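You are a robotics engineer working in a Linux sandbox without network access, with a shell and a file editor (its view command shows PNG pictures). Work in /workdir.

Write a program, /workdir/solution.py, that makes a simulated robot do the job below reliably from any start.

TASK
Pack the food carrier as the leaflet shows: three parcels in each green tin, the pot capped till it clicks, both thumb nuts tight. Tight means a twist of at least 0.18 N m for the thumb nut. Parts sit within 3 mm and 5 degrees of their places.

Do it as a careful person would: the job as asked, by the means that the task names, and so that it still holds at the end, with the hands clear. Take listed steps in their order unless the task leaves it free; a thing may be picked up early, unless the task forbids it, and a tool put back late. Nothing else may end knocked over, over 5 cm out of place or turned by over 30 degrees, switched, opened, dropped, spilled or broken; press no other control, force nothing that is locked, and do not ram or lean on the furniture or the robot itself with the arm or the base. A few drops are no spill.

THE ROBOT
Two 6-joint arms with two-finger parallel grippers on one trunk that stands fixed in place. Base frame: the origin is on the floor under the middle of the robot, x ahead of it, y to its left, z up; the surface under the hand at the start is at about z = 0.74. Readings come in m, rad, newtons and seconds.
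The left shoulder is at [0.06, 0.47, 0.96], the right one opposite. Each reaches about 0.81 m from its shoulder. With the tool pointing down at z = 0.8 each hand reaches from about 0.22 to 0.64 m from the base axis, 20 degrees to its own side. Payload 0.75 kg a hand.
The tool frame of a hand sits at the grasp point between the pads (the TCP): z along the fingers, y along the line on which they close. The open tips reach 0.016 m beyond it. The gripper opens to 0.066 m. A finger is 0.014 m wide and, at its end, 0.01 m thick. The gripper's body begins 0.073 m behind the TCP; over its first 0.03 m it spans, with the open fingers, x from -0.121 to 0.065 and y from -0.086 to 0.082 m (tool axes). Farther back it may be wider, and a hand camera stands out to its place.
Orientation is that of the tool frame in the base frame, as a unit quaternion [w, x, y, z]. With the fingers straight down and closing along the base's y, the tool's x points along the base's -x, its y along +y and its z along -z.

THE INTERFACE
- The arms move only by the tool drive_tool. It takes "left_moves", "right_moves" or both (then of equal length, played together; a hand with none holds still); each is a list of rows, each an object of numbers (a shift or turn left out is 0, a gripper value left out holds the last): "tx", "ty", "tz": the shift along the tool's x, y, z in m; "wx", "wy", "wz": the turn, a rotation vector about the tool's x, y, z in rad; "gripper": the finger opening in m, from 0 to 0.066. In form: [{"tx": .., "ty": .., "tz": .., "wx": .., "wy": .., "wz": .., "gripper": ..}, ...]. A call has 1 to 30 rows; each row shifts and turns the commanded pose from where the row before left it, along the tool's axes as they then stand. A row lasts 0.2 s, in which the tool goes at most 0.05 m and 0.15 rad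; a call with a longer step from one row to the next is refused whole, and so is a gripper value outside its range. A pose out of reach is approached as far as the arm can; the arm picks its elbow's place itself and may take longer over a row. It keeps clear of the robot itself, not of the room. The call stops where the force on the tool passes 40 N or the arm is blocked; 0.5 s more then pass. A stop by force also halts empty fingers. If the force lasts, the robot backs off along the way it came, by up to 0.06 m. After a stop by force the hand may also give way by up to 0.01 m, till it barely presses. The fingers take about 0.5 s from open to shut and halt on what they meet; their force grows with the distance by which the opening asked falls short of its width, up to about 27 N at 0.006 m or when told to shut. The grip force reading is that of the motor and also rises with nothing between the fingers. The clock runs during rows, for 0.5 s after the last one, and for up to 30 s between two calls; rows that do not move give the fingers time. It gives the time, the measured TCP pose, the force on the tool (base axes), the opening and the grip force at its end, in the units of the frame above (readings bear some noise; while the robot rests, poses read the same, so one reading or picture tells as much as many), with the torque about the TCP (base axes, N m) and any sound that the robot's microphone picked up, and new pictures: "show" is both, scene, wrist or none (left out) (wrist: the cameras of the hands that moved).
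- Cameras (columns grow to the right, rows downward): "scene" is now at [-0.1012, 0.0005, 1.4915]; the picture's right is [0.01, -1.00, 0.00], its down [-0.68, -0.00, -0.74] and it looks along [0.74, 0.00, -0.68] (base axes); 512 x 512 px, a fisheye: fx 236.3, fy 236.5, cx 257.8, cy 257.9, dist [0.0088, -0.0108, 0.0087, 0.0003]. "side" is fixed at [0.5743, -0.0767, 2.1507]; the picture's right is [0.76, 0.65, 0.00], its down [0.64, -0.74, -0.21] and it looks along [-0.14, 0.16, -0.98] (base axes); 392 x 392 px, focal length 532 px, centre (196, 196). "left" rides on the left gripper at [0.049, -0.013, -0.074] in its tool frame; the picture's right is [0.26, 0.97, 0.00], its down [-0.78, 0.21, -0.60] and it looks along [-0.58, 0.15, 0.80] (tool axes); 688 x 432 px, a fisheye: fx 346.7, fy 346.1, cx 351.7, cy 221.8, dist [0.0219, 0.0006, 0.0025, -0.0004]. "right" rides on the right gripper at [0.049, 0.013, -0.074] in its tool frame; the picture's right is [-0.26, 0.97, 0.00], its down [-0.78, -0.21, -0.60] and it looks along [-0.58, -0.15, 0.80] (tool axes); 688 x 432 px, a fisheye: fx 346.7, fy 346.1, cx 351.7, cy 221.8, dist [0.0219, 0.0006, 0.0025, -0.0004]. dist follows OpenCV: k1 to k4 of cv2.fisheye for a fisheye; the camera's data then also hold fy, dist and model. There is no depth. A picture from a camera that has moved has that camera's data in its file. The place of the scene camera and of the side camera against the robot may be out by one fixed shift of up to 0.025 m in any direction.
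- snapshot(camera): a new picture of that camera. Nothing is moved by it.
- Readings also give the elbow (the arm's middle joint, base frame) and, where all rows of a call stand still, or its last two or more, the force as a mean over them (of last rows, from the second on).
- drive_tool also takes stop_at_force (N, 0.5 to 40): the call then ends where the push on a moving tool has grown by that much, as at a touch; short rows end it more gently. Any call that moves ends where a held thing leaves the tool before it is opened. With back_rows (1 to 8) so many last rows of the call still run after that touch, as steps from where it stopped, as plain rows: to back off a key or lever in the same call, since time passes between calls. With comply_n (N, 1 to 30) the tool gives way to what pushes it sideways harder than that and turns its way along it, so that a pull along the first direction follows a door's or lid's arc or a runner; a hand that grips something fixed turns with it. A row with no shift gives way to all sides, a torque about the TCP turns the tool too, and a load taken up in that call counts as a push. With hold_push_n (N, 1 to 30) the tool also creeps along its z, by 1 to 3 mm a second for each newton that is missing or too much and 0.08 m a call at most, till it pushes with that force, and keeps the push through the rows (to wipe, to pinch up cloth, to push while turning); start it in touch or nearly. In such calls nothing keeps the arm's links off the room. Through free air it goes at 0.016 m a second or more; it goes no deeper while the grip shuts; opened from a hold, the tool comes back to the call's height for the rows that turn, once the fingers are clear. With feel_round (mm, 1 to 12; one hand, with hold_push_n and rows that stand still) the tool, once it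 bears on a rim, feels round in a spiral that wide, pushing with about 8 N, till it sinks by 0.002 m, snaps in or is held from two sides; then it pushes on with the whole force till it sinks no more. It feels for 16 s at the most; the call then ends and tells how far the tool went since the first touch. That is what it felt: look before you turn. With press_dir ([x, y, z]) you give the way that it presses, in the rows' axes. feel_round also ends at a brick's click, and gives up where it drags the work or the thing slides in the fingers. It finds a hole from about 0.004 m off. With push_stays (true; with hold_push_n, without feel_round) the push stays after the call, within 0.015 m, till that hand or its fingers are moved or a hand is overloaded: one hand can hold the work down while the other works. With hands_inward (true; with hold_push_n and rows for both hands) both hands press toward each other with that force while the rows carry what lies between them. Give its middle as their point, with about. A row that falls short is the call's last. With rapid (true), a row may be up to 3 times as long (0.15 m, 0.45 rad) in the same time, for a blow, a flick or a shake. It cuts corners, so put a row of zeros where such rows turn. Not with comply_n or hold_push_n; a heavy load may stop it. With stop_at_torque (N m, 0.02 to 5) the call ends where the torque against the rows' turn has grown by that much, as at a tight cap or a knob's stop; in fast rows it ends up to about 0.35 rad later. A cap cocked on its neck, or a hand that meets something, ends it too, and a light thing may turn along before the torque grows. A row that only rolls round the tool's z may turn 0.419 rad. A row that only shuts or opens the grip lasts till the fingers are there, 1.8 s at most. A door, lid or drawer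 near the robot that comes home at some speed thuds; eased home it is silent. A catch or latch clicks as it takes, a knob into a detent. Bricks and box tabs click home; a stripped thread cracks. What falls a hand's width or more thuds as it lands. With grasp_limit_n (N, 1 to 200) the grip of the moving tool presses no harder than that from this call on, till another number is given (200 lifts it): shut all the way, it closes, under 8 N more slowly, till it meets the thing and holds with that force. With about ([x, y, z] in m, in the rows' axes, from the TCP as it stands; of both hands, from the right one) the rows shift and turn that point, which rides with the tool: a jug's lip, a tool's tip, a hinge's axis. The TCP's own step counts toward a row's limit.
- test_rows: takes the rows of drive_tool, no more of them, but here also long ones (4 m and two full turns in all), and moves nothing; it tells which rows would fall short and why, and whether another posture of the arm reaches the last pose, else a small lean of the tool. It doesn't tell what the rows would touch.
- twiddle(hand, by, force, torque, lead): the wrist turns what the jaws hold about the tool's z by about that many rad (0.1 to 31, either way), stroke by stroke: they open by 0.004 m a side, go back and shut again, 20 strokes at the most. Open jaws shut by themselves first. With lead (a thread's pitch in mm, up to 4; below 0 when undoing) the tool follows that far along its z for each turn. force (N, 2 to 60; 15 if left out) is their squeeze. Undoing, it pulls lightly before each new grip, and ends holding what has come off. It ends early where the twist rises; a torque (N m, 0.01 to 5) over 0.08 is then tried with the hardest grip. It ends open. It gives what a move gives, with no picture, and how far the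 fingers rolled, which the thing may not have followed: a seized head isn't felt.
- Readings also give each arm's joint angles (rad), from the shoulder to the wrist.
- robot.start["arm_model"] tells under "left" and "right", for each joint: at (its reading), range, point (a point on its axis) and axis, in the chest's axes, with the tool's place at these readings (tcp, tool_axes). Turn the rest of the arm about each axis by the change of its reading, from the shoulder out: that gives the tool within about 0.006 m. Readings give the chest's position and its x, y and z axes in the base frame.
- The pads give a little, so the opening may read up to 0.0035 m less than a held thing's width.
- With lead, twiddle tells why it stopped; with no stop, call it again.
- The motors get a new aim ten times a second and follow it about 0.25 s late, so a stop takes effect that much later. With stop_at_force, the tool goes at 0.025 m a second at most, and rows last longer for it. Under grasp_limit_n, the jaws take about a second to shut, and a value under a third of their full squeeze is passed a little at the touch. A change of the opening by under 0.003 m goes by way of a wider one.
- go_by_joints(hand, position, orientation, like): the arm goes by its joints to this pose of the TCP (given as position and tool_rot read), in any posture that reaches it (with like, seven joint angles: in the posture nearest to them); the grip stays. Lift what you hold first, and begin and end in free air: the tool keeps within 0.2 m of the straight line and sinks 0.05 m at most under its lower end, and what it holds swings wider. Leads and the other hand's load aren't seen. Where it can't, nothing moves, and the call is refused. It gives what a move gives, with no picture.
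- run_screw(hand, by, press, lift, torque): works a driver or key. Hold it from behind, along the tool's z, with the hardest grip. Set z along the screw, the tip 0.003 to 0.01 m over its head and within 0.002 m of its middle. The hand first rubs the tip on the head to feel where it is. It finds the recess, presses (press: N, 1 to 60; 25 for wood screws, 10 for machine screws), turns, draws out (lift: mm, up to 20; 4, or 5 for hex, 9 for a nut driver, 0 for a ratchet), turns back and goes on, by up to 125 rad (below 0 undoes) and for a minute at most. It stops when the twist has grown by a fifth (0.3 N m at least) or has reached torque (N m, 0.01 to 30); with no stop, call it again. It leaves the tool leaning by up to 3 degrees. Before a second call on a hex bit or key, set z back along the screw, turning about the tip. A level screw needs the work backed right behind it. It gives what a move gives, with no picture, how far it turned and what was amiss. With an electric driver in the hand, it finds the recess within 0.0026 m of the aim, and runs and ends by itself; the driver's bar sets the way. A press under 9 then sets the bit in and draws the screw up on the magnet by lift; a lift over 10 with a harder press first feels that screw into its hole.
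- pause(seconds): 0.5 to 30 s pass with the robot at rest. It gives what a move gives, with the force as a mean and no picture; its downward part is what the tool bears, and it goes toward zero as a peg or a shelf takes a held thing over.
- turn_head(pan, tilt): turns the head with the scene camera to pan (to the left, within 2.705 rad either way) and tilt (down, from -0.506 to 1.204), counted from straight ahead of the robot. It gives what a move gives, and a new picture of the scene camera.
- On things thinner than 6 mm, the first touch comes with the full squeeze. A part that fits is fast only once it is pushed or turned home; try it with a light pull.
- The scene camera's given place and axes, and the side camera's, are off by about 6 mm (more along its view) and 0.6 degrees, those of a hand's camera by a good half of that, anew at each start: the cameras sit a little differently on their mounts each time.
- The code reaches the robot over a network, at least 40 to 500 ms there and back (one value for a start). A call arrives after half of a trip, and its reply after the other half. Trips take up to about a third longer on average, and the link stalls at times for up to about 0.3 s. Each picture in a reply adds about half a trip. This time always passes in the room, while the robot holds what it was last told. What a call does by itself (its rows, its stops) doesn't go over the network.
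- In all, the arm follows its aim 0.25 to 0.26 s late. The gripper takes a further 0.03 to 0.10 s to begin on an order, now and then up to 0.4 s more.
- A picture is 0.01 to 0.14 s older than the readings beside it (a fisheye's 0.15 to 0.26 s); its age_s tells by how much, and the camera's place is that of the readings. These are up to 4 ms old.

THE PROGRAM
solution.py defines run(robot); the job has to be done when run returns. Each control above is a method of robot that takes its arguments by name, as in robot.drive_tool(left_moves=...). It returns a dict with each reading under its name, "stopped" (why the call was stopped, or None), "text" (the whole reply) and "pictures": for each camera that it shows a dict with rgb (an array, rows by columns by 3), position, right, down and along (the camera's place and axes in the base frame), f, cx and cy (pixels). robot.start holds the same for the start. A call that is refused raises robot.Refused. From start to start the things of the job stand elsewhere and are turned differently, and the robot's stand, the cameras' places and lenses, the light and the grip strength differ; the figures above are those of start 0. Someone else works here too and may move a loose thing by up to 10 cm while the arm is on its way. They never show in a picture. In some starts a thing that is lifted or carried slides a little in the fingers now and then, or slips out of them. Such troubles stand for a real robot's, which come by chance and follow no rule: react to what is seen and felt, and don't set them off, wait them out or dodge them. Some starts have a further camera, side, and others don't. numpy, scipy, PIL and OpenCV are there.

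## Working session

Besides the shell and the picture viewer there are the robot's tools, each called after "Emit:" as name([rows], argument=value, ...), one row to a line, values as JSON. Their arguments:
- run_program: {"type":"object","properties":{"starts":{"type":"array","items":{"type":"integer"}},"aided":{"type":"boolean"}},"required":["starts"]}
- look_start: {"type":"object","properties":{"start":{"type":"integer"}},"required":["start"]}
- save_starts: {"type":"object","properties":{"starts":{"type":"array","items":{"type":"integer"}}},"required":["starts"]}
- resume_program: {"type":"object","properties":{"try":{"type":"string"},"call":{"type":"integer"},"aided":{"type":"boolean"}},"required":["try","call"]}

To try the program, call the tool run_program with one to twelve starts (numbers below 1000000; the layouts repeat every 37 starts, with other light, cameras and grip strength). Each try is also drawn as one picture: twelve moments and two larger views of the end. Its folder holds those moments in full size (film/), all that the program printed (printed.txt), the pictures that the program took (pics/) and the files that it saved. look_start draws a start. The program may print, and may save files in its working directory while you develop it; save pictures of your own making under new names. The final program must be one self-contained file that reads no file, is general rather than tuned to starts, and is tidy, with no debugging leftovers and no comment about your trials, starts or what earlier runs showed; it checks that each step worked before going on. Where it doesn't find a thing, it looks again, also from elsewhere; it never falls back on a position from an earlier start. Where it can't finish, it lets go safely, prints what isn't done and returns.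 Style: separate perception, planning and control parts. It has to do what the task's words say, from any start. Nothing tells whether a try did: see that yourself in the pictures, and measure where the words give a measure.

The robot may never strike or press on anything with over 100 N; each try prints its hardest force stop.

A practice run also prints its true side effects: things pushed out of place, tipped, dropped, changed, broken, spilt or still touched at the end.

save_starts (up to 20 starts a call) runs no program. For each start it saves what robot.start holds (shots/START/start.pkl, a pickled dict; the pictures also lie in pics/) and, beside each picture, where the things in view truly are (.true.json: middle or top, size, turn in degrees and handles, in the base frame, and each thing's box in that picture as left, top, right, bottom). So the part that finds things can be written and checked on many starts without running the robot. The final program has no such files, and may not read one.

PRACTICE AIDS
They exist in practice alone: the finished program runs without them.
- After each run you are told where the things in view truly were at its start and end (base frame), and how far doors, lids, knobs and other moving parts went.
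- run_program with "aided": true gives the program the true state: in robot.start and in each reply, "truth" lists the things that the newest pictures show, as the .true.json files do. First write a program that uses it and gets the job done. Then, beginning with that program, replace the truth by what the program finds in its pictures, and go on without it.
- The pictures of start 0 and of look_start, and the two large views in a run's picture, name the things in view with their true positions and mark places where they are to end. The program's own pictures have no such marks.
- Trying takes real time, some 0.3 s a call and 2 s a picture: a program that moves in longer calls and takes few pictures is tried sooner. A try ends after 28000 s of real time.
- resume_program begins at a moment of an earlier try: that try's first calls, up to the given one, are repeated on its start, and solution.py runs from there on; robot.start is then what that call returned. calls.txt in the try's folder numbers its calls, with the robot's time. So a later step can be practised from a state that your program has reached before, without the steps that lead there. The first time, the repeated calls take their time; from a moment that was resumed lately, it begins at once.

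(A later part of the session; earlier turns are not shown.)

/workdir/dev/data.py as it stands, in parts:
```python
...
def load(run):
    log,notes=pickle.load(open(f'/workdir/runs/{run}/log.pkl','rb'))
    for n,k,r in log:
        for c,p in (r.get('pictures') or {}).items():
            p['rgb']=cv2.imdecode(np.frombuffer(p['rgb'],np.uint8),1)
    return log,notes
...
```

```bash
cd /workdir; cat src/l_plan.py src/l_room.py; cat dev/env.py
```

```text
# ======================================================================================
# Planning: grips, views and relays
# ======================================================================================

ANY_YAW = tuple(np.arange(0, 360, 15) * DEG)
BOTH_WAYS = (0.0, np.pi)
FINGERTIP_Z, PAD_X = 16 * MM, 3.5 * MM


@dataclass(frozen=True)
class Handling:
    """How a kind of part is gripped. A hold is (x, y, yaw, cost); the turns are those that leave the part the same."""
    holds: tuple
    turns: tuple
    tips: float
    opening: float
    widths: tuple
    force: float
    easy_pitch: float = 30 * DEG
    rolls: tuple = (0.0,)
    pad_x: float = PAD_X


def wall_holds(angles):
    """On a tin's wall at these angles from the ear behind the hand, with the tool's y toward the tin's middle."""
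    return tuple((*heading(ear + angle * DEG)[:2] * 64.5 * MM, ear + (angle + 90) * DEG, ((angle - 90) / 45) ** 2)
                 for angle in angles for ear in BOTH_WAYS)


def middle_holds(yaws, offsets=(0.0,)):
    return tuple((x, 0.0, yaw, (x / (14 * MM)) ** 2) for yaw in yaws for x in offsets)


TIN_HANDLING = Handling(wall_holds(range(35, 120, 10)), BOTH_WAYS, 13 * MM, 28 * MM, (1.5 * MM, 7 * MM), 200, 15 * DEG)
HANDLING = {
    GREEN_TIN: TIN_HANDLING,
    SAUCE_TIN: TIN_HANDLING,
    LID: Handling(middle_holds(BOTH_WAYS), BOTH_WAYS, 29 * MM, 34 * MM, (4 * MM, 18 * MM), 200, 25 * DEG, tuple(np.arange(-30, 31, 10) * DEG)),
    PARCEL: Handling(middle_holds(BOTH_WAYS, np.arange(-15, 16, 5) * MM), BOTH_WAYS, 6 * MM, 42 * MM, (20 * MM, 33 * MM), 15, 30 * DEG, (-12 * DEG, 0.0, 12 * DEG)),
    POT: Handling(middle_holds(ANY_YAW), ANY_YAW, 11 * MM, 64 * MM, (38 * MM, 51 * MM), 15, 20 * DEG),
    CAP: Handling(middle_holds(ANY_YAW), ANY_YAW, 3 * MM, 66 * MM, (49 * MM, 58 * MM), 20, 20 * DEG),
    NUT: Handling(middle_holds(ANY_YAW), ANY_YAW, 6 * MM, 42 * MM, (20 * MM, 28 * MM), 20, pad_x=1 * MM),
}


@functools.cache
def grips_of(kind):
    """The tool's poses on a part, in the part's axes, and the cost of each."""
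    way, grips, costs = HANDLING[kind], [], []
    tips = np.array(list(itertools.product((-2 * MM, 9 * MM), (-way.opening / 2, way.opening / 2), [FINGERTIP_Z])))
    for (x, y, yaw, cost), pitch, roll in itertools.product(way.holds, np.arange(-35, 51, 5) * DEG, way.rolls):
        tool = tool_down((0, 0, 0), yaw, pitch) @ pose(rotation=turn((roll, 0, 0)))
        pad, heights = apply(tool, (way.pad_x, 0, FINGERTIP_Z - 4 * MM)), apply(tool, tips)[:, 2]
        grips.append(shifted(tool, (x - pad[0], y - pad[1], max(way.tips - heights.mean(), 2.5 * MM - heights.min()))))
        costs.append(cost + (pitch / way.easy_pitch) ** 2 + (roll / (15 * DEG)) ** 2 + 2 * abs(roll) * (kind is PARCEL) / (12 * DEG))
    return np.array(grips), np.array(costs)


@dataclass
class Transfer:
    """Which arm takes a thing with which grip, and where the thing is to go."""
    cost: float
    arm: str
    grip: np.ndarray
    goal: np.ndarray
    is_relay: bool = False


class Planner:
    """Chooses grips, spots to pass things on, and camera poses."""

    RELAY_COST = 3.0

    def __init__(self, cameras):
        self.cameras = cameras
        self.reaches = {name: Reach(camera.chain) for name, camera in cameras.items()}

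    def hidden_ear(self, grips):
        """For each grip on a tin, by how many pixels the ear behind the hand lies outside the left camera's picture."""
        camera = self.cameras['left']
        ears = np.array([apply(inverse(grip @ camera.mount.pose), (np.sign(grip[0, 0]) * S.rod_x, 0, S.ear_z)) for grip in grips])
        pixels = camera.lens.pixels(ears)
        return np.maximum(20 - pixels, pixels + 20 - camera.lens.size).max(1).clip(0)

    def strain(self, name, tools):
        """The strain at these poses and a little above them."""
        reach = self.reaches[name]
        return np.maximum(reach.strain(tools), reach.strain(tools + pose(UP * 60 * MM) - np.eye(4)))

    def with_crowding(self, name, tools, costs, room, opening, most=150):
        """Adds a cost for coming near obstacles to the cheapest poses, and rules out all others."""
        total, order = np.full(len(tools), np.inf), np.argsort(costs)
        order = order[np.isfinite(costs[order])]
        for first in range(0, min(len(order), 1800), most):
            chosen = order[first:first + most]
            if costs[chosen[0]] > total.min() + 2:
                break
            gaps = room.gaps(points_of(self.reaches[name], tools[chosen], hand_points(name, opening)))
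            total[chosen] = costs[chosen] + np.where(gaps > 0, 8 * np.exp(-gaps / (4 * MM)), 20 - gaps / MM)
        return total

    def placings(self, kind, goals, room, opening, steepest):
        """For each grip of the left hand, the cost of the best way to put a part at one of these goals, and that goal."""
        grips, costs = grips_of(kind)
        tools = goals[:, None] @ grips
        if kind in TINS:
            costs = costs + (self.hidden_ear(grips) / (60 if kind is GREEN_TIN else 4)) ** 2
        costs = np.where(np.arccos(-grips[:, 2, 2].clip(-1, 1)) < steepest, costs, np.inf) + self.strain('left', tools)
        best = np.argsort(costs, 0)[:3]
        picks = np.arange(len(grips))
        totals = self.with_crowding('left', tools[best, picks].reshape(-1, 4, 4), costs[best, picks].ravel(), room, opening, 600).reshape(best.shape)
        return totals.min(0), goals[best[totals.argmin(0), picks]]

    def transfers(self, thing, placings, room, spots):
        """Ways to bring a thing to its goal or nearer to it, the best first."""
        way, (grips, costs), (placing_costs, goals) = HANDLING[thing.kind], grips_of(thing.kind), placings
        tools = thing.pose @ grips
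        direct = self.with_crowding('left', tools, self.strain('left', tools) + placing_costs, room, way.opening)
        found = [Transfer(direct[k], 'left', grips[k], goals[k]) for k in np.argsort(direct)[:6]]
        if direct.min() > self.RELAY_COST + placing_costs.min():
            rests, onward = self.rests(thing, spots, placing_costs)
            for name in self.reaches:
                picks = self.with_crowding(name, tools, self.strain(name, tools) + costs, room, way.opening)
                chosen = np.argsort(picks)[:80]
                pairs = (rests[:, None] @ grips[chosen]).reshape(-1, 4, 4)
                totals = self.strain(name, pairs) + (onward[:, None] + picks[chosen] + self.RELAY_COST).ravel()
                totals = self.with_crowding(name, pairs, totals, room, way.opening, 300)
                found += [Transfer(totals[k], name, grips[chosen[k % len(chosen)]], rests[k // len(chosen)], True) for k in np.argsort(totals)[:40:8]]
        return sorted((transfer for transfer in found if np.isfinite(transfer.cost)), key=lambda transfer: transfer.cost)

    def rests(self, thing, spots, placing_costs):
        """Poses in which a thing could wait for the left hand, and what it would cost from each."""
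        left = self.reaches['left'].shoulder
        spots = spots[flat_distance(spots, left) < flat_distance(thing.position, left) + 20 * MM]
        spots = spots[np.argsort(flat_distance(spots, thing.position) + 8 * np.maximum(flat_distance(spots, left) - 0.52, 0))]
        spots = np.vstack([spots[:60:3], spots[np.argsort(flat_distance(spots, thing.position) + flat_distance(spots, self.reaches['right'].shoulder)
                                                          + 2.5 * flat_distance(spots, left).clip(0.52))][:120:4]])
        rests = np.array([upright(*spot, yaw_of(thing.pose) + yaw) for spot in spots for yaw in np.arange(0, 360, 30) * DEG]).reshape(-1, 4, 4)
        usable = np.argsort(placing_costs)[:60]
        onward = (self.strain('left', rests[:, None] @ grips_of(thing.kind)[0][usable]) + placing_costs[usable]).min(1)
        return rests, np.minimum(onward, placing_costs.min() + 8 + 60 * (flat_distance(rests[:, :3, 3], left) - 0.5).clip(0))

    def resting_place(self, name, thing, grip, room, spots):
        """Where a held thing can be set down, or None."""
        spots = spots[np.argsort(flat_distance(spots, thing.position))][:300:3]
        rests = np.array([upright(*spot, yaw) for spot in spots for yaw in ANY_YAW[::2]]).reshape(-1, 4, 4)
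        costs = self.strain(name, rests @ grip) + flat_distance(rests[:, :3, 3], thing.position) / 0.1
        costs = self.with_crowding(name, rests @ grip, costs, room, HANDLING[thing.kind].opening)
        return rests[costs.argmin()] if np.isfinite(costs).any() else None

    def view(self, name, room, point, distance, yaw, aside=18 * DEG):
        """The pose from which a hand's camera sees a point best, from this distance and about along this yaw."""
        sight = self.cameras[name].mount.pose[:3, 3] * (1, 0.5, 1) + distance * np.array([-np.sin(aside), 0, np.cos(aside)])
        angles = np.array(list(itertools.product(np.arange(-180, 180, 15), np.arange(-15, 51, 5)))) * DEG
        tools = np.array([tool_down(point, yaw + swing, pitch) @ pose(-sight) for swing, pitch in angles])
        costs = self.reaches[name].strain(tools) + (angles[:, 0] / (50 * DEG)) ** 2 + (angles[:, 1] / (20 * DEG) + 0.5) ** 2
        gaps = room.gaps(points_of(self.reaches[name], tools, hand_points(name, WIDEST_OPENING)))
        costs += np.where(gaps > 15 * MM, 0, np.inf)
        return tools[costs.argmin()] if np.isfinite(costs.min()) else None


# ======================================================================================
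# Planning: what an arm reaches, and what it has to keep clear of
# ======================================================================================

class Reach:
    """Which tool poses suit an arm. Its methods take stacks of poses."""

    def __init__(self, chain):
        self.chain = chain
        shoulder, elbow, wrist = chain.points[[1, 2, 4]]
        self.upper, self.fore, self.hand = np.linalg.norm([elbow - shoulder, wrist - elbow, chain.tool[:3, 3] - wrist], axis=1)
        self.longest = 0.977 * (self.upper + self.fore)

    @property
    def shoulder(self):
        return self.chain.base.pose[:3, 3]

    def outward(self, point):
        return np.arctan2(*(point - self.shoulder)[1::-1])

    def wrists(self, tools):
        """Where the wrist is, seen from the shoulder."""
        return tools[..., :3, 3] - self.hand * tools[..., :3, 2] - self.shoulder

    def forearms(self, tools):
        wrists = self.wrists(tools)
        span = np.linalg.norm(wrists, axis=-1, keepdims=True)
        dip = np.arccos(np.clip((span ** 2 + self.fore ** 2 - self.upper ** 2) / (2 * span * self.fore), -1, 1)) - np.arcsin(wrists[..., 2:] / span)
        return unit(wrists * (1, 1, 0)) * np.cos(dip) - UP * np.sin(dip)

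    def wrist_angles(self, tools):
        """The forearm's roll, the wrist's bend and the hand's twist."""
        forearms, fingers, closing = self.forearms(tools), tools[..., :3, 2], tools[..., :3, 1]
        hinge = unit(np.cross(forearms, fingers))
        roll, bend = np.arccos(np.clip([dot(hinge, unit(np.cross(UP, forearms))), dot(forearms, fingers)], -1, 1))
        return roll, bend, np.arctan2(dot(np.cross(closing, hinge), fingers), dot(closing, hinge))

    def strain(self, tools):
        """A cost that rises toward each of the arm's limits and is infinite beyond them."""
        wrists, (roll, bend, twist) = self.wrists(tools), self.wrist_angles(tools)
        ranges = [(np.linalg.norm(wrists, axis=-1), 0.5, self.longest), (flat_distance(wrists, 0), 0.34, 0.19), (roll, 0, 75 * DEG),
                  (bend, 45 * DEG, 14 * DEG), (bend, 95 * DEG, 116 * DEG), (np.abs(twist), 90 * DEG, 160 * DEG)]
        shares = np.maximum([(value - easy) / (limit - easy) for value, easy, limit in ranges], 0)
        return np.where(shares.max(0) < 1, 2 * (shares ** 4).sum(0), np.inf)

    def bearings(self, tool):
        """The wrist's bearing from the shoulder, and the hand's yaw counted so that it never winds past the wrist's stops."""
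        x, y, _ = self.wrists(tool)
        rough = np.arctan2(y, x) + self.wrist_angles(tool)[2]
        return np.arctan2(y, x), rough + wrapped(np.arctan2(-tool[0, 1], tool[1, 1]) - rough)

    def sweep(self, start, goal):
        """Poses from one to the other, on an arc round the shoulder and at the start's height."""
        (bearing, yaw), (last_bearing, last_yaw) = self.bearings(start), self.bearings(goal)
        radius, last_radius = flat_distance(self.wrists(np.array([start, goal])), 0)
        rest = rotvec_of(turn(UP * (yaw - last_yaw)) @ goal[:3, :3] @ start[:3, :3].T)
        count = 2 + int(max(flat_distance(start[:3, 3], goal[:3, 3]) / 0.015, abs(last_yaw - yaw) / 0.1, np.linalg.norm(rest) / 0.1))
        tools = []
        for share in np.linspace(0, 1, count):
            rotation = turn(UP * (last_yaw - yaw) * share) @ turn(rest * share) @ start[:3, :3]
            wrist = self.shoulder + heading(bearing + (last_bearing - bearing) * share) * (radius + (last_radius - radius) * share)
            tools.append(at_height(pose(wrist + self.hand * rotation[:, 2], rotation), start[2, 3]))
        return np.array(tools)

    def drawn_in(self, tools):
        """These poses, each drawn toward the shoulder as far as is needed to reach it."""
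        wrists, tools = self.wrists(tools), tools.copy()
        beyond = flat_distance(wrists, 0) - np.sqrt((self.longest + 3 * MM) ** 2 - wrists[:, 2] ** 2)
        tools[:, :3, 3] -= unit(wrists * (1, 1, 0)) * np.maximum(beyond, 0)[:, None]
        return tools


def slab(z, x_from, x_to, y_from, y_to):
    """Points that fill a level rectangle; it is given in mm."""
    x, y = (np.linspace(a, b, 1 + int(np.ceil(abs(b - a) / 7))) for a, b in ((x_from, x_to), (y_from, y_to)))
    return np.array(list(itertools.product(x, y, [z]))) * MM


@functools.cache
def hand_points(name, opening):
    """Points on those faces of a hand that can meet something below it, in the tool's axes."""
    sections = [(16, -3, 10, 10), (6, -5, 11, 10), (-6, -9, 13, 11), (-20, -14, 17, 17), (-40, -24, 26, 24), (-60, -30, 30, 28)]
    finger = np.vstack([slab(z, a, b, 0, thickness) for z, a, b, thickness in sections]) + (0, opening / 2, 0)
    lens = -13 if name == 'left' else 13
    rail = [slab(-73, -24, 24, -84, 84), slab(-98, -38, -30, -84, 84), slab(-98, 30, 38, -84, 84)]
    camera = [slab(-68, 42, 65, lens - 14, lens + 14), slab(-85, 30, 65, lens - 20, lens + 20), slab(-120, 45, 65, -35, 35)]
    box = [slab(-90, -105, -95, -25, 25), slab(-96, -88, -88, -25, 25), slab(-100, -81, -74, -25, 25), slab(-106, -67, -45, -25, 25), slab(-108, -120, -112, -25, 25)]
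    return np.vstack([finger, finger * (1, -1, 1), *rail, *camera, *box])


@dataclass(frozen=True)
class Solid:
    """An upright box with round edges, or a ring, as a part of a thing."""
    radius: float
    top: float
    x: float = 0.0
    y: float = 0.0
    half_x: float = 0.0
    half_y: float = 0.0
    hollow: float = -1.0

    def gaps(self, points):
        x, y, z = points.T
        along, across = np.maximum(np.abs(x - self.x) - self.half_x, 0), np.maximum(np.abs(y - self.y) - self.half_y, 0)
        distance = np.sqrt(along ** 2 + across ** 2)
        return np.maximum(np.maximum(distance - self.radius, self.hollow - distance), z - self.top)


def at_both_rods(radius, top):
    return [Solid(radius, top, side * S.rod_x) for side in (-1, 1)]


TIN_SOLIDS = [Solid(67 * MM, 38 * MM), *at_both_rods(S.ear_r, S.ear_z)]
TIN_FROM_INSIDE = [Solid(85 * MM, 38 * MM, hollow=66 * MM)]
SOLIDS = {
    FRAME: [Solid(S.plate_r, S.plate_z), *at_both_rods(13 * MM, S.plate_z), *at_both_rods(5 * MM, S.rod_z)],
    GREEN_TIN: TIN_SOLIDS,
    SAUCE_TIN: TIN_SOLIDS,
    LID: [Solid(67 * MM, 14 * MM), Solid(7 * MM, 44 * MM, half_x=36 * MM), *at_both_rods(S.ear_r, S.lid_ear_z)],
    PARCEL: [Solid(2 * MM, 17 * MM, half_x=31 * MM, half_y=12.5 * MM)],
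    POT: [Solid(S.pot_r, 26 * MM)],
    CAP: [Solid(S.cap_r, 10 * MM)],
    NUT: [Solid(S.nut_r, 16 * MM)],
}


@functools.cache
def foot_points(kind):
    """Points that fill a part's underside."""
    grid = slab(0, -88, 88, -66, 66) if kind in ROUND_PARTS else slab(0, -33, 33, -33, 33)
    return grid[np.min([solid.gaps(grid) for solid in SOLIDS[kind]], 0) < 4 * MM]


class Room:
    """The obstacles on the table, for a hand that works at the focus."""

    AMPLE = 27 * MM

    def __init__(self, ground, things, focus=None):
        self.leaflet, self.bodies = ground and ground.leaflet, []
        for thing in things:
            inside = focus is not None and thing.kind in TINS and flat_distance(focus, thing.position) < 55 * MM
            self.bodies.append((thing.pose, TIN_FROM_INSIDE if inside else SOLIDS[thing.kind]))
        if ground:
            (x, y), top = TRAY_HALF_SIZE - 3 * MM, TRAY_RIM_Z - TABLE_Z
            self.bodies.append((ground.tray, [rim for side in (-1, 1) for rim in (
                Solid(3 * MM, top, x=side * x, half_y=y), Solid(3 * MM, top, y=side * y, half_x=x))]))

    def gaps(self, points):
        """How far each row of points stays from all obstacles."""
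        flat = points.reshape(-1, 3)
        (x, y, z), gaps = flat.T.astype(np.float32), np.full(len(flat), self.AMPLE)
        for placed, solids in self.bodies:
            extent = max(np.hypot(abs(s.x) + s.half_x, abs(s.y) + s.half_y) + s.radius for s in solids) + self.AMPLE
            near = np.flatnonzero(z < float(placed[2, 3] + max(s.top for s in solids) + self.AMPLE))
            near = near[(x[near] - placed[0, 3]) ** 2 + (y[near] - placed[1, 3]) ** 2 < extent ** 2]
            local = apply(inverse(placed), flat[near])
            gaps[near] = np.min([gaps[near]] + [solid.gaps(local) for solid in solids], 0)
        if self.leaflet is not None:
            x, y, z = apply(inverse(self.leaflet), flat).T
            sides = z * np.sin(LEAFLET_LEAN) - x * np.cos(LEAFLET_LEAN), np.abs(y) - LEAFLET_HALF_WIDTH, z - LEAFLET_HEIGHT
            gaps = np.minimum(gaps, np.max(sides, 0))
        return gaps.reshape(points.shape[:-1]).min(-1)


def points_of(reach, tools, body):
    """Where the points of a body that rides on the tool are at each of these poses, with those of the forearm's underside."""
    forearms = reach.forearms(tools)[:, None]
    side = unit(np.cross(UP, forearms))
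    axis = reach.shoulder + reach.wrists(tools)[:, None] - forearms * np.linspace(0, 0.2, 11)[:, None]
    forearm = [axis + np.cross(side, forearms) * 35 * MM + side * offset for offset in (-25 * MM, 0, 25 * MM)]
    return np.concatenate([body @ np.swapaxes(tools[:, :3, :3], 1, 2) + tools[:, None, :3, 3], *forearm], 1)


def route(reach, room, body, start, goal, margin=25 * MM):
    """The legs from one pose to another: up, across no higher than is needed, and down."""
    tools = reach.sweep(start, goal)
    heights = np.full(len(tools), min(start[2, 3], goal[2, 3]))
    heights[[0, -1]] = start[2, 3], goal[2, 3] + 12 * MM
    for _ in range(30):
        tools[:, 2, 3] = heights
        short = room.gaps(points_of(reach, reach.drawn_in(tools), body)) < margin
        if not short.any():
            break
        heights += short * 10 * MM
    heights = np.minimum(np.maximum.accumulate(heights), np.maximum.accumulate(heights[::-1])[::-1])
    ahead = np.abs(np.arange(len(tools))[:, None] - np.arange(len(tools)))
    tools[:, 2, 3] = (heights - 15 * MM * np.maximum(ahead - 2, 0)).max(1)
    tools = reach.drawn_in(tools)
    return [[tools[0]], list(tools[1:]), [goal]]
# loads the whole program offline
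import glob,sys
__name__='prog'
for f in ['src/a_head.py','src/b_dims.py','src/k_chain.py','src/c_pictures.py','src/d_outlines.py','src/e_fit.py','src/f_detect.py']+sorted(glob.glob('/workdir/src/g_*.py'))+sorted(glob.glob('/workdir/src/[lmn]_*.py'))+['dev/hooks.py']:
    import types; sys.modules.setdefault('prog',types.ModuleType('prog'))
    exec(compile(open(f if f[0]=='/' else '/workdir/'+f).read(),f,'exec'))
def run_data(run):
    r,s=run.split('_'); D=pickle.load(open(f'/workdir/runs/{int(r):03d}_start{s}/log.pkl','rb')); return D
def job_at(D,call=None):
    k=max(D['saves']) if call is None else max([c for c in D['saves'] if c<=call] or [min(D['saves'])]); return thawed(D['saves'][k][1])
def pic(D,job,i):
    p=min(D['pics'],key=lambda p:abs(p['i']-i)); P=Picture(getattr(job,'hands',job).arms[p['h']].camera,cv2.imdecode(np.frombuffer(p['jpg'],np.uint8),1),p['joints'],p['opening']); P.i=p['i']; P.marks=[]; P.state=p.get('state'); return P
def truth_at(D,i): return D['log'][i-D['base']][2].get('truth')
def sheet(ims,cols,name='a',sc=1):
    ims=list(ims); H=max(i.shape[0] for i in ims);W=max(i.shape[1] for i in ims)
    ims=[np.pad(i,((0,H-i.shape[0]),(0,W-i.shape[1]),(0,0))) for i in ims]
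    while len(ims)%cols: ims.append(ims[0]*0)
    cv2.imwrite(f'/workdir/v/{name}.png',cv2.resize(np.vstack([np.hstack(ims[i:i+cols]) for i in range(0,len(ims),cols)]),None,fx=sc,fy=sc,interpolation=cv2.INTER_AREA))
def rect(P,placed,z,hx,hy,cell):
    x,y=np.mgrid[-hx:hx:cell,-hy:hy:cell]; c,_=P.sample(P.project(apply(placed,np.stack([x,y,0*x+z],-1)))); return np.clip(c*125,0,255).astype(np.uint8)[...,::-1].copy()
def shown(P,sc=1,crop=None):
    im=np.clip(P.rgb/P.white*125,0,255).astype(np.uint8)[...,::-1]; x0,y0,x1,y1=crop or (0,0,688,432); im=cv2.resize(np.ascontiguousarray(im[y0:y1,x0:x1]),None,fx=sc,fy=sc,interpolation=cv2.INTER_CUBIC if sc>1 else cv2.INTER_AREA)
    for uv,ok,vis in P.marks:
        for u,o,v in zip(uv,ok,vis):
            if np.abs(u).max()<3000: cv2.circle(im,tuple(int(z) for z in (u-(x0,y0)+.5)*sc*4-2),5,(0,255,0) if o else (0,0,255) if v else (255,120,0),-1,shift=2)
    cv2.putText(im,str(P.i),(4,14),0,.5,(255,0,255)); return im
```

```bash
cd /workdir; grep -v "^ *[0-9]* test ok" runs/014_start0/notes.txt | awk '$1>=48 || /Trace|File|Trouble/' | grep -v "   [lr] p " | cut -c1-220 | head -90
```

```text
 54 == checkpoint step 0 t  cpu 26.72
 57   fit frame [-0.   0.2 -0.1 -0.  -0.   0.1] support 0.77 0.98
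 57 frame frame [293.9 284.7 739.4] yaw 95.2 tilt 0.0 err [-2.1  3.6 -0.6] yaw 0.2 truetilt 0
 57 == checkpoint step 1 t  cpu 27.09
 57 plan green tin left direct 0.87 tilt 0.00 grip [  9.1 -63.9  29. ] goal [293.9 284.7 746.4]
 60   fit green tin [ 0.1 -0.6 -0.  -0.   0.  -0. ] support 1.00 1.00
 60 seen green tin [268.2 545.8 740. ] yaw 88.6 tilt 0.1 err [-3.9  2.9 -0. ] yaw 0.6 truetilt 0
 63   fit green tin [-0.1  0.6  0.3 -0.1 -0.3  0. ] support 0.56 0.91
 63 near green tin [268.  546.5 740.3] yaw 88.6 tilt 0.3 err [-4.1  3.5  0.3] yaw 0.6 truetilt 0
 68   fit green tin [-0.1 -0.2  0.5 -0.1 -0.8 -3.1] support 0.29 1.00
 68 held green tin [267.6 550.2 774.4] yaw 85.5 tilt 0.9 err [-3.7  3.3  0.4] yaw 0.5 truetilt 0
 71   fit green tin [-0.1  0.1 -0.2 -0.   0.1  0.1] support 0.30 1.00
 71 held green tin [295.4 288.  881.1] yaw 95.6 tilt 0.9 err [-2.6  3.7  0.1] yaw 0.6 truetilt 1
 71   fit frame [-0.  -0.1  0.   0.  -0.   0. ] support 0.19 1.00
 71 base frame [293.8 284.5 739.4] yaw 95.2 tilt 0.0 err [-2.2  3.5 -0.6] yaw 0.2 truetilt 0
 73   fit green tin [-0.1 -0.  -0.2 -0.1  0.   0.1] support 0.30 1.00
 73 held green tin [293.8 284.6 865.6] yaw 95.0 tilt 0.1 err [-2.2  3.6  0.6] yaw 1.0 truetilt 1
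 73   fit frame [-0.3 -0.1  0.  -0.  -0.  -0. ] support 0.21 1.00
 73 base frame [293.5 284.4 739.4] yaw 95.2 tilt 0.0 err [-2.5  3.4 -0.6] yaw 0.2 truetilt 0
 78   fit green tin [-0.2 -0.1 -0.3 -0.1  0.1  0. ] support 0.30 1.00
 78 held green tin [294.  283.6 846.5] yaw 95.5 tilt 0.2 err [-3.   3.6  0.5] yaw 0.5 truetilt 1
 78 threaded 0 [ 0.1  0.2  0.2 -0.1  0.  -0. ] [-7.6 -7.3]
 84   fit frame [ 0.2  0.3 -0.1 -0.   0.  -0.1] support 0.05 0.06
 87   fit frame [ 0.5 -0.   0.   0.  -0.  -0. ] support 0.69 0.69
 87 frame frame [293.9 284.4 739.4] yaw 95.2 tilt 0.0 err [-2.1  3.4 -0.6] yaw 0.2 truetilt 0
 87   fit green tin [-0.1 -0.5  0.3 -0.3  0.  -0.2] support 0.99 0.99
 87 packed green tin [293.4 283.9 746.7] yaw 95.0 tilt 0.2 err [-2.6  3.  -0.3] yaw -0.0 truetilt 0 [-0.6 -0.5  0.3 -0.3  0.  -0.2]
 87 == checkpoint step 2 t  cpu 29.99
 87 == checkpoint step 3 t  cpu 30.00
 87 == checkpoint step 4 t  cpu 30.00
 87 == checkpoint step 5 t  cpu 30.00
 87 plan green tin left direct 0.45 tilt 0.00 grip [  9.1 -63.9  29. ] goal [293.9 284.4 784.4]
 90   fit green tin [ 0. -0. -0. -0.  0. -0.] support 1.00 1.00
 90 seen green tin [506.9 544.4 739.9] yaw 12.6 tilt 0.1 err [-3.1  4.4 -0.1] yaw 0.6 truetilt 0
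 93   fit green tin [-0.4  0.1  0.7 -0.2 -0.   0.2] support 0.58 0.90
 93 near green tin [506.5 544.5 740.6] yaw 12.7 tilt 0.3 err [-3.5  4.6  0.6] yaw 0.7 truetilt 0
 98   fit green tin [ 0.5  0.2  0.2 -0.5  0.1 -3.4] support 0.30 1.00
 98 held green tin [509.9 545.7 771.6] yaw 9.2 tilt 0.8 err [-3.   4.9  0.6] yaw 0.2 truetilt 0
101   fit green tin [-0.   0.5  0.1 -0.2 -0.  -0.4] support 0.29 0.87
101 held green tin [294.2 286.4 884.3] yaw -85.3 tilt 1.1 err [-2.1  3.2  0.3] yaw -0.3 truetilt 1
101   fit green tin [ 0.4 -0.3 -0.   0.   0.  -0. ] support 0.21 1.00
101 base frame [294.3 284.1 739.4] yaw 95.2 tilt 0.0 err [-1.7  3.1 -0.6] yaw 0.2 truetilt 0
103   fit green tin [ 0.1  0.  -0.2  0.1 -0.1  0.1] support 0.27 0.89
103 held green tin [295.2 284.4 866.4] yaw -84.7 tilt 0.0 err [-1.8  3.4  0.4] yaw 0.3 truetilt 0
103   fit green tin [ 0.1  0.2 -0.  -0.  -0.  -0. ] support 0.17 0.88
103 base frame [294.4 284.4 739.4] yaw 95.2 tilt 0.0 err [-1.6  3.3 -0.6] yaw 0.2 truetilt 0
107   fit green tin [-0.  -0.1 -0.1  0.1 -0.1  0.2] support 0.28 0.93
107 held green tin [293.3 284.6 847.2] yaw -84.9 tilt 0.3 err [-2.7  3.5  0.2] yaw 0.1 truetilt 0
107 threaded 0 [ 0.2  0.   0.  -0.1  0.1 -0.2] [-6.3 -7.1]
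113   fit green tin [-0.5  0.3 -0.  -0.  -0.   0. ] support 0.00 0.00
116   fit green tin [-0.7  0.2 -0.   0.   0.  -0. ] support 0.00 0.00
119   fit green tin [-0.7  0.3  0.   0.   0.   0.1] support 0.00 0.00
119 TROUBLE the carrier is not where it was
124   fit green tin [ 0.2 -0.2  0.1  0.   0.   1. ] support 1.00 1.00
124 found green tin [294.4 284.2 785.1] yaw 95.0 tilt 0.0 err [-2.6  3.2  0.1] yaw 0.0 truetilt 0
127   fit green tin [-0.7  0.3 -0.1  0.  -0.  -0. ] support 0.00 0.00
130   fit green tin [-0.5  0.4 -0.   0.   0.  -0.1] support 0.00 0.00
133   fit green tin [-0.3  0.6 -0.   0.   0.  -0.5] support 0.00 0.00
133 TROUBLE the carrier is not where it was
138   fit green tin [-0.3  0.4  0.  -0.   0.  -0. ] support 0.00 0.00
141   fit green tin [-0.9  0.3 -0.   0.   0.  -0. ] support 0.00 0.00
144   fit green tin [ 0.2  1.7  0.   0.   0.  -0. ] support 0.00 0.00
144 TROUBLE the carrier is not where it was
149   fit green tin [-0.5  0.1 -0.   0.  -0.   0. ] support 0.00 0.00
152   fit green tin [-2.3  0.   0.  -0.   0.   1.3] support 0.10 0.10
155   fit green tin [-0.6  0.1  0.   0.   0.  -0. ] support 0.00 0.00
155 TROUBLE the carrier is not where it was
155 Traceback (most recent call last):
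  File "solution.py", line 2073, in run
    try: (globals().get('body') or real_run)(Dev.robot)
         ~~~~~~~~~~~~~~~~~~~~~~~~~~~~~~~~~~~^^^^^^^^^^^
  File "solution.py", line 2084, in body
    job.work(skip=(2,3,4,6,7,8))
    ~~~~~~~~^^^^^^^^^^^^^^^^^^^^
  File "solution.py", line 2004, in work
    self.recover()
    ~~~~~~~~~~~~^^
  File "solution.py", line 1996, in recover
    self.hands.inspect()
    ~~~~~~~~~~~~~~~~~~^^
  File "solution.py", line 1730, in inspect
    raise Trouble('the carrier is not where it was')
<run_path>.Trouble: the carrier is not where it was
```

```bash
cd /workdir; grep -v "^ *[0-9]* test ok" runs/014_start4/notes.txt | awk '$1>=54 || /Trace|File|Trouble/' | cut -c1-200 | head -80
```

```text
 54 == checkpoint step 0 t  cpu 23.17
 56   l p [413.7 208.6 941.7] e [ 0.6  0.  -2.6  0.4 -0.3  0.3] F [-2.2  2.1  3.1] w 65.70 
 57   fit frame [-0.2 -0.3 -0.1 -0.   0.   0. ] support 0.79 0.97
 57 frame frame [390.  204.6 739.6] yaw 82.6 tilt 0.0 err [-6.   1.6 -0.4] yaw 0.6 truetilt 0
 57 == checkpoint step 1 t  cpu 23.50
 57 plan green tin left direct 0.25 tilt 0.00 grip [ -2.1 -64.6  29. ] goal [390.  204.6 746.6]
 59   l p [344.1 430.4 942.3] e [-1.  -0.8  1.9 -0.8 -0.3 -0.2] F [-0.6  0.1  3.2] w 65.70 
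 60   fit green tin [-0.2 -0.3 -0.  -0.   0.  -0.2] support 1.00 1.00
 60 seen green tin [351.8 432.8 740.2] yaw 86.1 tilt 0.1 err [-6.2  0.8  0.2] yaw 0.1 truetilt 0
 62   l p [415.1 426.1 803.7] e [-0.9 -0.2 -0.5  0.  -0.   0.2] F [1.6 0.5 4.4] w 27.80 
 63   fit green tin [ 0.6  0.1  0.1 -0.1 -0.1  0.1] support 0.78 1.00
 63 near green tin [352.4 432.9 740.3] yaw 86.2 tilt 0.2 err [-5.7  1.   0.3] yaw 0.2 truetilt 0
 64   l p [416.3 427.4 769.2] e [-0.3  0.8 -0.3  0.1  0.5  0.1] F [-2.6  0.4  4. ] w 27.80 
 65   l p [417.7 427.3 768.8] e [ 1.1  0.7 -0.7 -0.1  0.1 -0.2] F [ 2.2 -0.4  6.7] w 3.60 
 66   l p [418.6 427.4 802.2] e [ 2.1  0.7 -2.3 -0.1  0.3 -0.1] F [-0.7 -0.7 -9.8] w 3.60 
 67   fit green tin [ 0.7  0.1 -0.4 -0.3 -0.2 -3. ] support 0.39 0.92
 67 held green tin [354.5 436.3 773.1] yaw 83.3 tilt 0.5 err [-5.5  1.5  0.1] yaw 0.3 truetilt 0
 69   l p [347.2 241.  932.6] e [21.3 26.4 17.8  0.5 -0.  23.6] F [-6.9  5.4 -1. ] w 3.60 
 70   l p [327.7 218.3 913.3] e [ 1.9  3.7 -1.5  0.7  0.  -0.1] F [ 1.1 -0.2  3.1] w 3.60 
 71   fit green tin [ 0.2  0.1 -0.3 -0.  -0.1 -0.2] support 0.43 1.00
 71 held green tin [392.  208.5 884.1] yaw -97.7 tilt 0.7 err [-5.1  1.3  0.1] yaw 0.3 truetilt 0
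 71   fit frame [ 0.1 -0.3  0.   0.  -0.  -0. ] support 0.37 1.00
 71 base frame [390.1 204.3 739.6] yaw 82.6 tilt 0.0 err [-5.9  1.3 -0.4] yaw 0.6 truetilt 0
 72   l p [326.6 214.2 894.7] e [ 0.8  0.1 -0.4  0.3 -0.2  0.1] F [ 1.  -0.7  3.5] w 3.60 
 73   fit green tin [ 0.  -0.  -0.1  0.  -0.   0. ] support 0.42 0.97
 73 held green tin [391.1 204.7 865.8] yaw -97.3 tilt 0.4 err [-5.   1.6  0.8] yaw -0.3 truetilt 0
 73   fit frame [ 0.1  0.1  0.   0.  -0.  -0. ] support 0.37 1.00
 73 base frame [390.2 204.4 739.6] yaw 82.6 tilt 0.0 err [-5.8  1.4 -0.4] yaw 0.6 truetilt 0
 74   l p [325.  213.5 893. ] e [-0.9 -0.8 -0.2 -0.1  0.1  0.1] F [ 1.  -0.5  3. ] w 3.60 
 75   l p [325.6 214.7 892.7] e [-0.3  0.5 -0.6 -0.1 -0.  -0.2] F [-1.7  0.9  1.8] w 3.60 
 76   l p [326.2 214.  885.5] e [ 0.3 -0.3  0.3 -0.  -0.   0.1] F [0.5 0.  3.5] w 3.60 
 77   l p [326.4 213.9 876.9] e [ 0.5 -0.3  0.7 -0.1 -0.   0. ] F [ 0.1 -0.9  3.8] w 3.60 
 78   fit green tin [-0.   0.1  0.1 -0.1  0.  -0. ] support 0.41 0.95
 78 held green tin [390.6 204.  847.8] yaw -97.4 tilt 0.1 err [-5.4  1.1 -0.2] yaw 0.6 truetilt 0
 78 threaded 0 [-0.  -0.  -0.1  0.  -0.1  0. ] [-6.4 -6.1]
 79   l p [326.7 213.2 777.5] e [ 0.8 -1.   0.8 -0.2  0.3  0.1] F [ 0.8 -1.   4.5] w 3.60 
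 80   l p [326.7 213.4 777.2] e [ 0.8 -0.8  0.5 -0.1  0.3  0.3] F [-0.6  0.4  4.1] w 19.70 
 81   l p [329.2 213.2 822.7] e [ 2.5 -0.2  0.5 -0.  -0.5  0.3] F [ 0.1 -0.1 -8.9] w 19.70 
 83   l p [413.1 206.1 944.3] e [-0.  -1.9  0.1 -0.1 -0.3 -0.2] F [ 0.9 -1.6  4.1] w 65.90 
 84   fit frame [ 0.3  0.4 -0.1  0.   0.  -0. ] support 0.01 0.02
 86   l p [ 388.2  212.  1034. ] e [-0.5  0.7  0.   0.   0.4 -0.1] F [10.9 -7.8  3.3] w 65.90 
 87   fit frame [ 0.2  0.9  0.   0.  -0.  -0. ] support 0.42 0.42
 89   l p [ 389.4  192.4 1035.2] e [ 0.8  1.   1.7  0.2 -0.6  0.5] F [ 8.4 -7.3  3.6] w 65.90 
 90   fit frame [ 0.5  0.1 -0.  -0.  -0.  -0.1] support 0.44 0.44
 90 TROUBLE the carrier is not where it was
 91   l p [ 389.4  192.4 1035.2] e [0. 0. 0. 0. 0. 0.] F [ 7.5 -7.2  4.4] w 65.90 
 92   l p [ 389.   191.6 1083.6] e [-0.4 -0.8 -1.6 -0.1  0.3  0.1] F [-10.3   9.8  -6.7] w 65.90 
 94   l p [392.9 208.9 961. ] e [-0.5 -1.4 -1.  -0.   0.4 -0.3] F [ 0.6 -1.1  5.7] w 65.90 
 95   fit green tin [0.1 0.  0.2 0.  0.  0.7] support 1.00 1.00
 95 found green tin [390.5 203.9 747.2] yaw 82.5 tilt 0.0 err [-5.5  0.9  0.2] yaw -0.5 truetilt 0
 97   l p [412.9 207.8 944.2] e [-0.2 -0.3  0.  -0.3  0.2  0.1] F [ 0.5 -1.   5. ] w 65.90 
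 98   fit frame [0.3 0.7 0.  0.  0.  0. ] support 0.00 0.00
100   l p [ 388.6  212.3 1033.9] e [-0.1  1.  -0.1  0.3 -0.3 -0. ] F [13.1 -8.4  4.4] w 65.90 
101   fit frame [ 0.3  0.4 -0.  -0.  -0.  -0. ] support 0.46 0.46
103   l p [ 389.   191.7 1031.7] e [ 0.4  0.3 -1.8 -0.1  0.1  0.5] F [ 7.5 -5.3  3.6] w 65.90 
104   fit frame [-3.4 -3.4  0.  -0.   0.   2.4] support 0.64 0.64
104 frame frame [386.8 200.9 739.6] yaw 85.0 tilt 0.0 err [-9.2 -2.  -0.4] yaw 3.0 truetilt 0
104 plan green tin left direct 0.41 tilt 0.00 grip [ 2.1 64.6 29. ] goal [386.8 200.9 746.6]
106   l p [397.6 204.4 948.7] e [-0.  -0.8  1.3 -0.1 -0.1 -0.4] F [ 1.5 -1.   4.5] w 65.90 
107   fit green tin [0.2 0.1 0.  0.  0.  0.1] support 1.00 1.00
107 seen green tin [390.8 204.  747.2] yaw 82.6 tilt 0.1 err [-5.2  1.   0.2] yaw -0.4 truetilt 0
109   l p [328.1 213.4 813.1] e [ 1.1 -1.1  1.8 -0.  -0.3 -0.1] F [ 0.7 -1.   4.2] w 27.80 
110   fit green tin [ 0.1 -0.3 -0.1  0.1 -0.  -0. ] support 0.73 0.94
110 near green tin [390.8 203.7 747.2] yaw 82.6 tilt 0.1 err [-5.2  0.7  0.2] yaw -0.4 truetilt 0
111   l p [326.6 214.9 776.5] e [-0.5  0.8  0.3  0.1  0.2  0.1] F [ 1.5 -1.6  4.1] w 27.80 
112   l p [326.3 215.3 776. ] e [-0.8  1.1 -0.2  0.1  0.2  0.3] F [ 2.3 -2.2  3.7] w 3.20 
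113   l p [326.5 215.9 809.3] e [-0.6  1.8 -1.9  0.3  0.2  0.6] F [  0.3  -0.4 -10.7] w 3.20 
114   fit green tin [-0.7  0.1  0.1  0.   0.4 -0.2] support 0.40 0.95
114 held green tin [390.2 204.8 779.9] yaw 82.7 tilt 0.7 err [-5.6  1.7 -0.1] yaw -0.3 truetilt 0
116   l p [322.3 212.  914.1] e [-0.1  2.3 -0.7  0.2  0.1  0.2] F [ 1.7 -1.1  4.3] w 3.20 
117   fit green tin [-0.2  0.   0.2  0.   0.1 -0. ] support 0.39 0.92
117 held green tin [386.4 203.5 885.3] yaw 85.1 tilt 0.3 err [-5.5  0.5  0.3] yaw 0.1 truetilt 0
117   fit frame [ 3.2  3.  -0.  -0.  -0.   0. ] support 0.29 0.88
117 base frame [390.  203.9 739.6] yaw 85.0 tilt 0.0 err [-5.   1.  -0.4] yaw 3.0 truetilt 0
118   l p [324.9 212.9 894.3] e [-0.8  0.2 -0.3  0.2  0.4 -0.1] F [ 1.1 -0.9  2.8] w 3.20 
119   fit green tin [ 0.1 -0.  -0.4  0.1 -0.2  0.1] support 0.40 0.95
119 held green tin [389.2 204.2 865.2] yaw 85.0 tilt 0.4 err [-4.8  1.1  0.2] yaw -0.0 truetilt 0
119   fit frame [-0.2  0.6 -0.   0.  -0.   0. ] support 0.31 0.89
119 base frame [389.8 204.5 739.6] yaw 85.0 tilt 0.0 err [-5.2  1.5 -0.4] yaw 3.0 truetilt 0
120   l p [325.1 212.6 890.9] e [-0.4 -0.8 -2.1 -0.1 -0.2 -0.1] F [ 7.7 -8.  -3.6] w 3.20 
```

```bash
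cd /workdir; python3 - <<'E'
import pickle
D=pickle.load(open('runs/014_start0/log.pkl','rb')); print([p['i'] for p in D['pics']][:22])
E
./pv.py 1 1.6 raw 14_0:51,54
```

```text
[5, 8, 11, 14, 17, 20, 23, 28, 31, 34, 37, 40, 43, 46, 51, 54, 57, 60, 63, 68, 71, 73]
```

View /workdir/v/a.png

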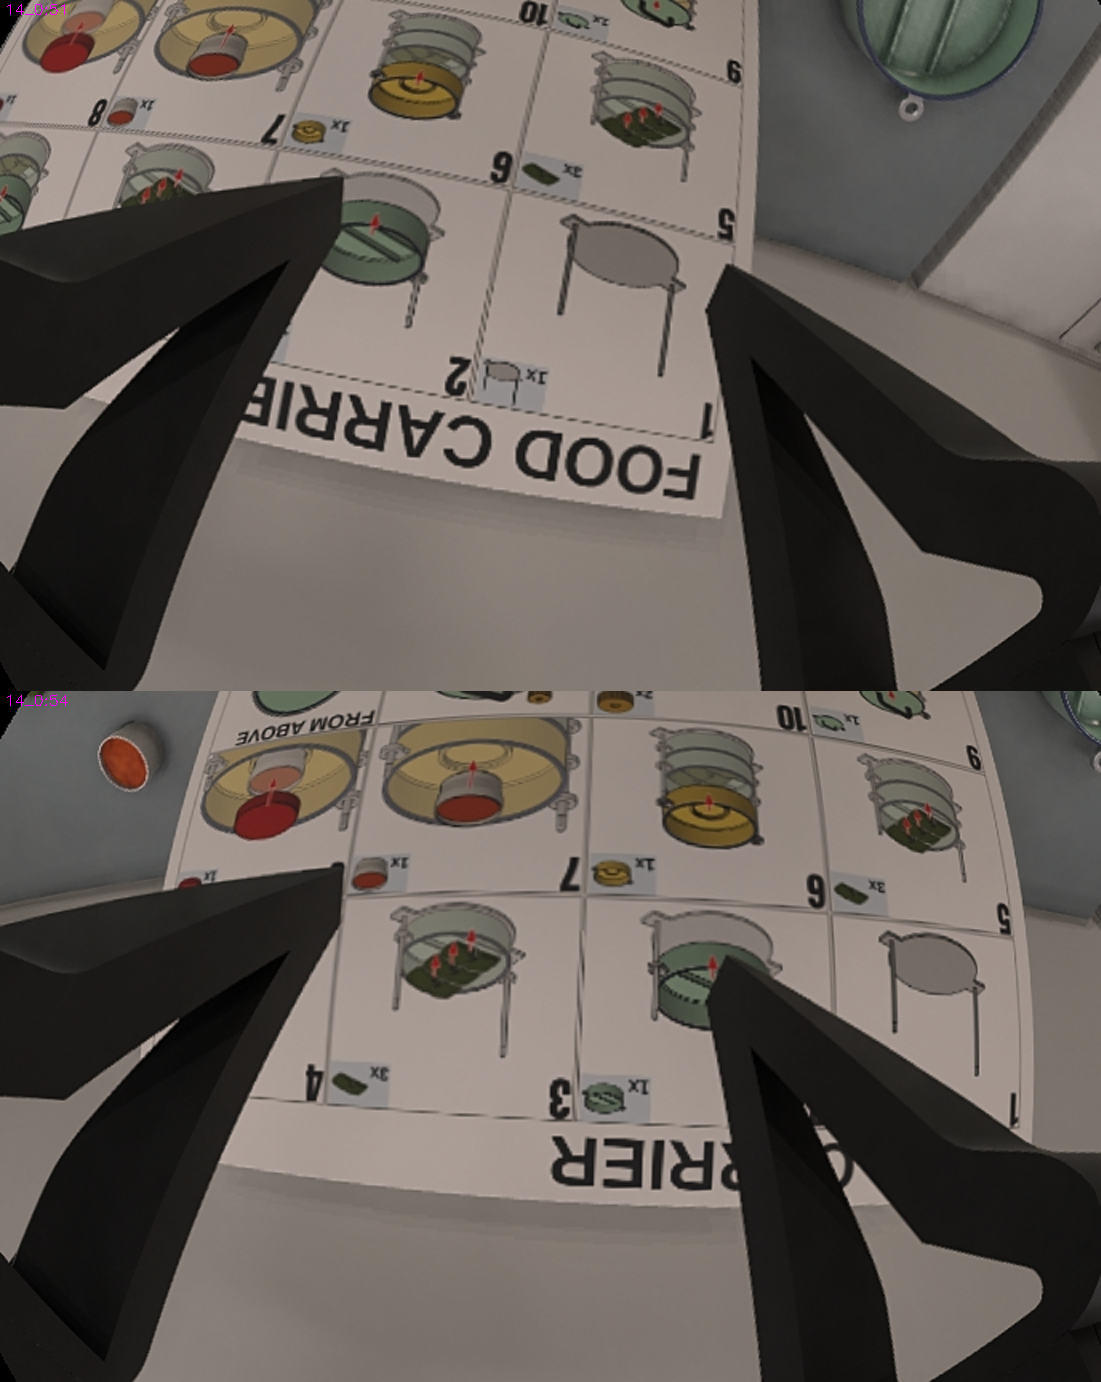

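```bash
cd /workdir; python3 - <<'E'
import pickle,cv2,numpy as np
ims=[]
for s,i,c in ((0,54,(220,120,360,250)),(0,51,(350,10,470,125)),(0,54,(510,30,630,140)),(0,54,(225,10,370,110))):
    D=pickle.load(open(f'runs/014_start{s}/log.pkl','rb')); p=[p for p in D['pics'] if p['i']==i][0]
    im=cv2.imdecode(np.frombuffer(p['jpg'],np.uint8),1)[...,::-1][c[1]:c[3],c[0]:c[2]][::-1,::-1]
    im=cv2.resize(np.clip(im*1.5,0,255).astype(np.uint8),(600,560),interpolation=cv2.INTER_CUBIC); ims.append(im)
cv2.imwrite('v/a.png',np.vstack([np.hstack(ims[:2]),np.hstack(ims[2:])]))
E
```

```text
(no output)
```

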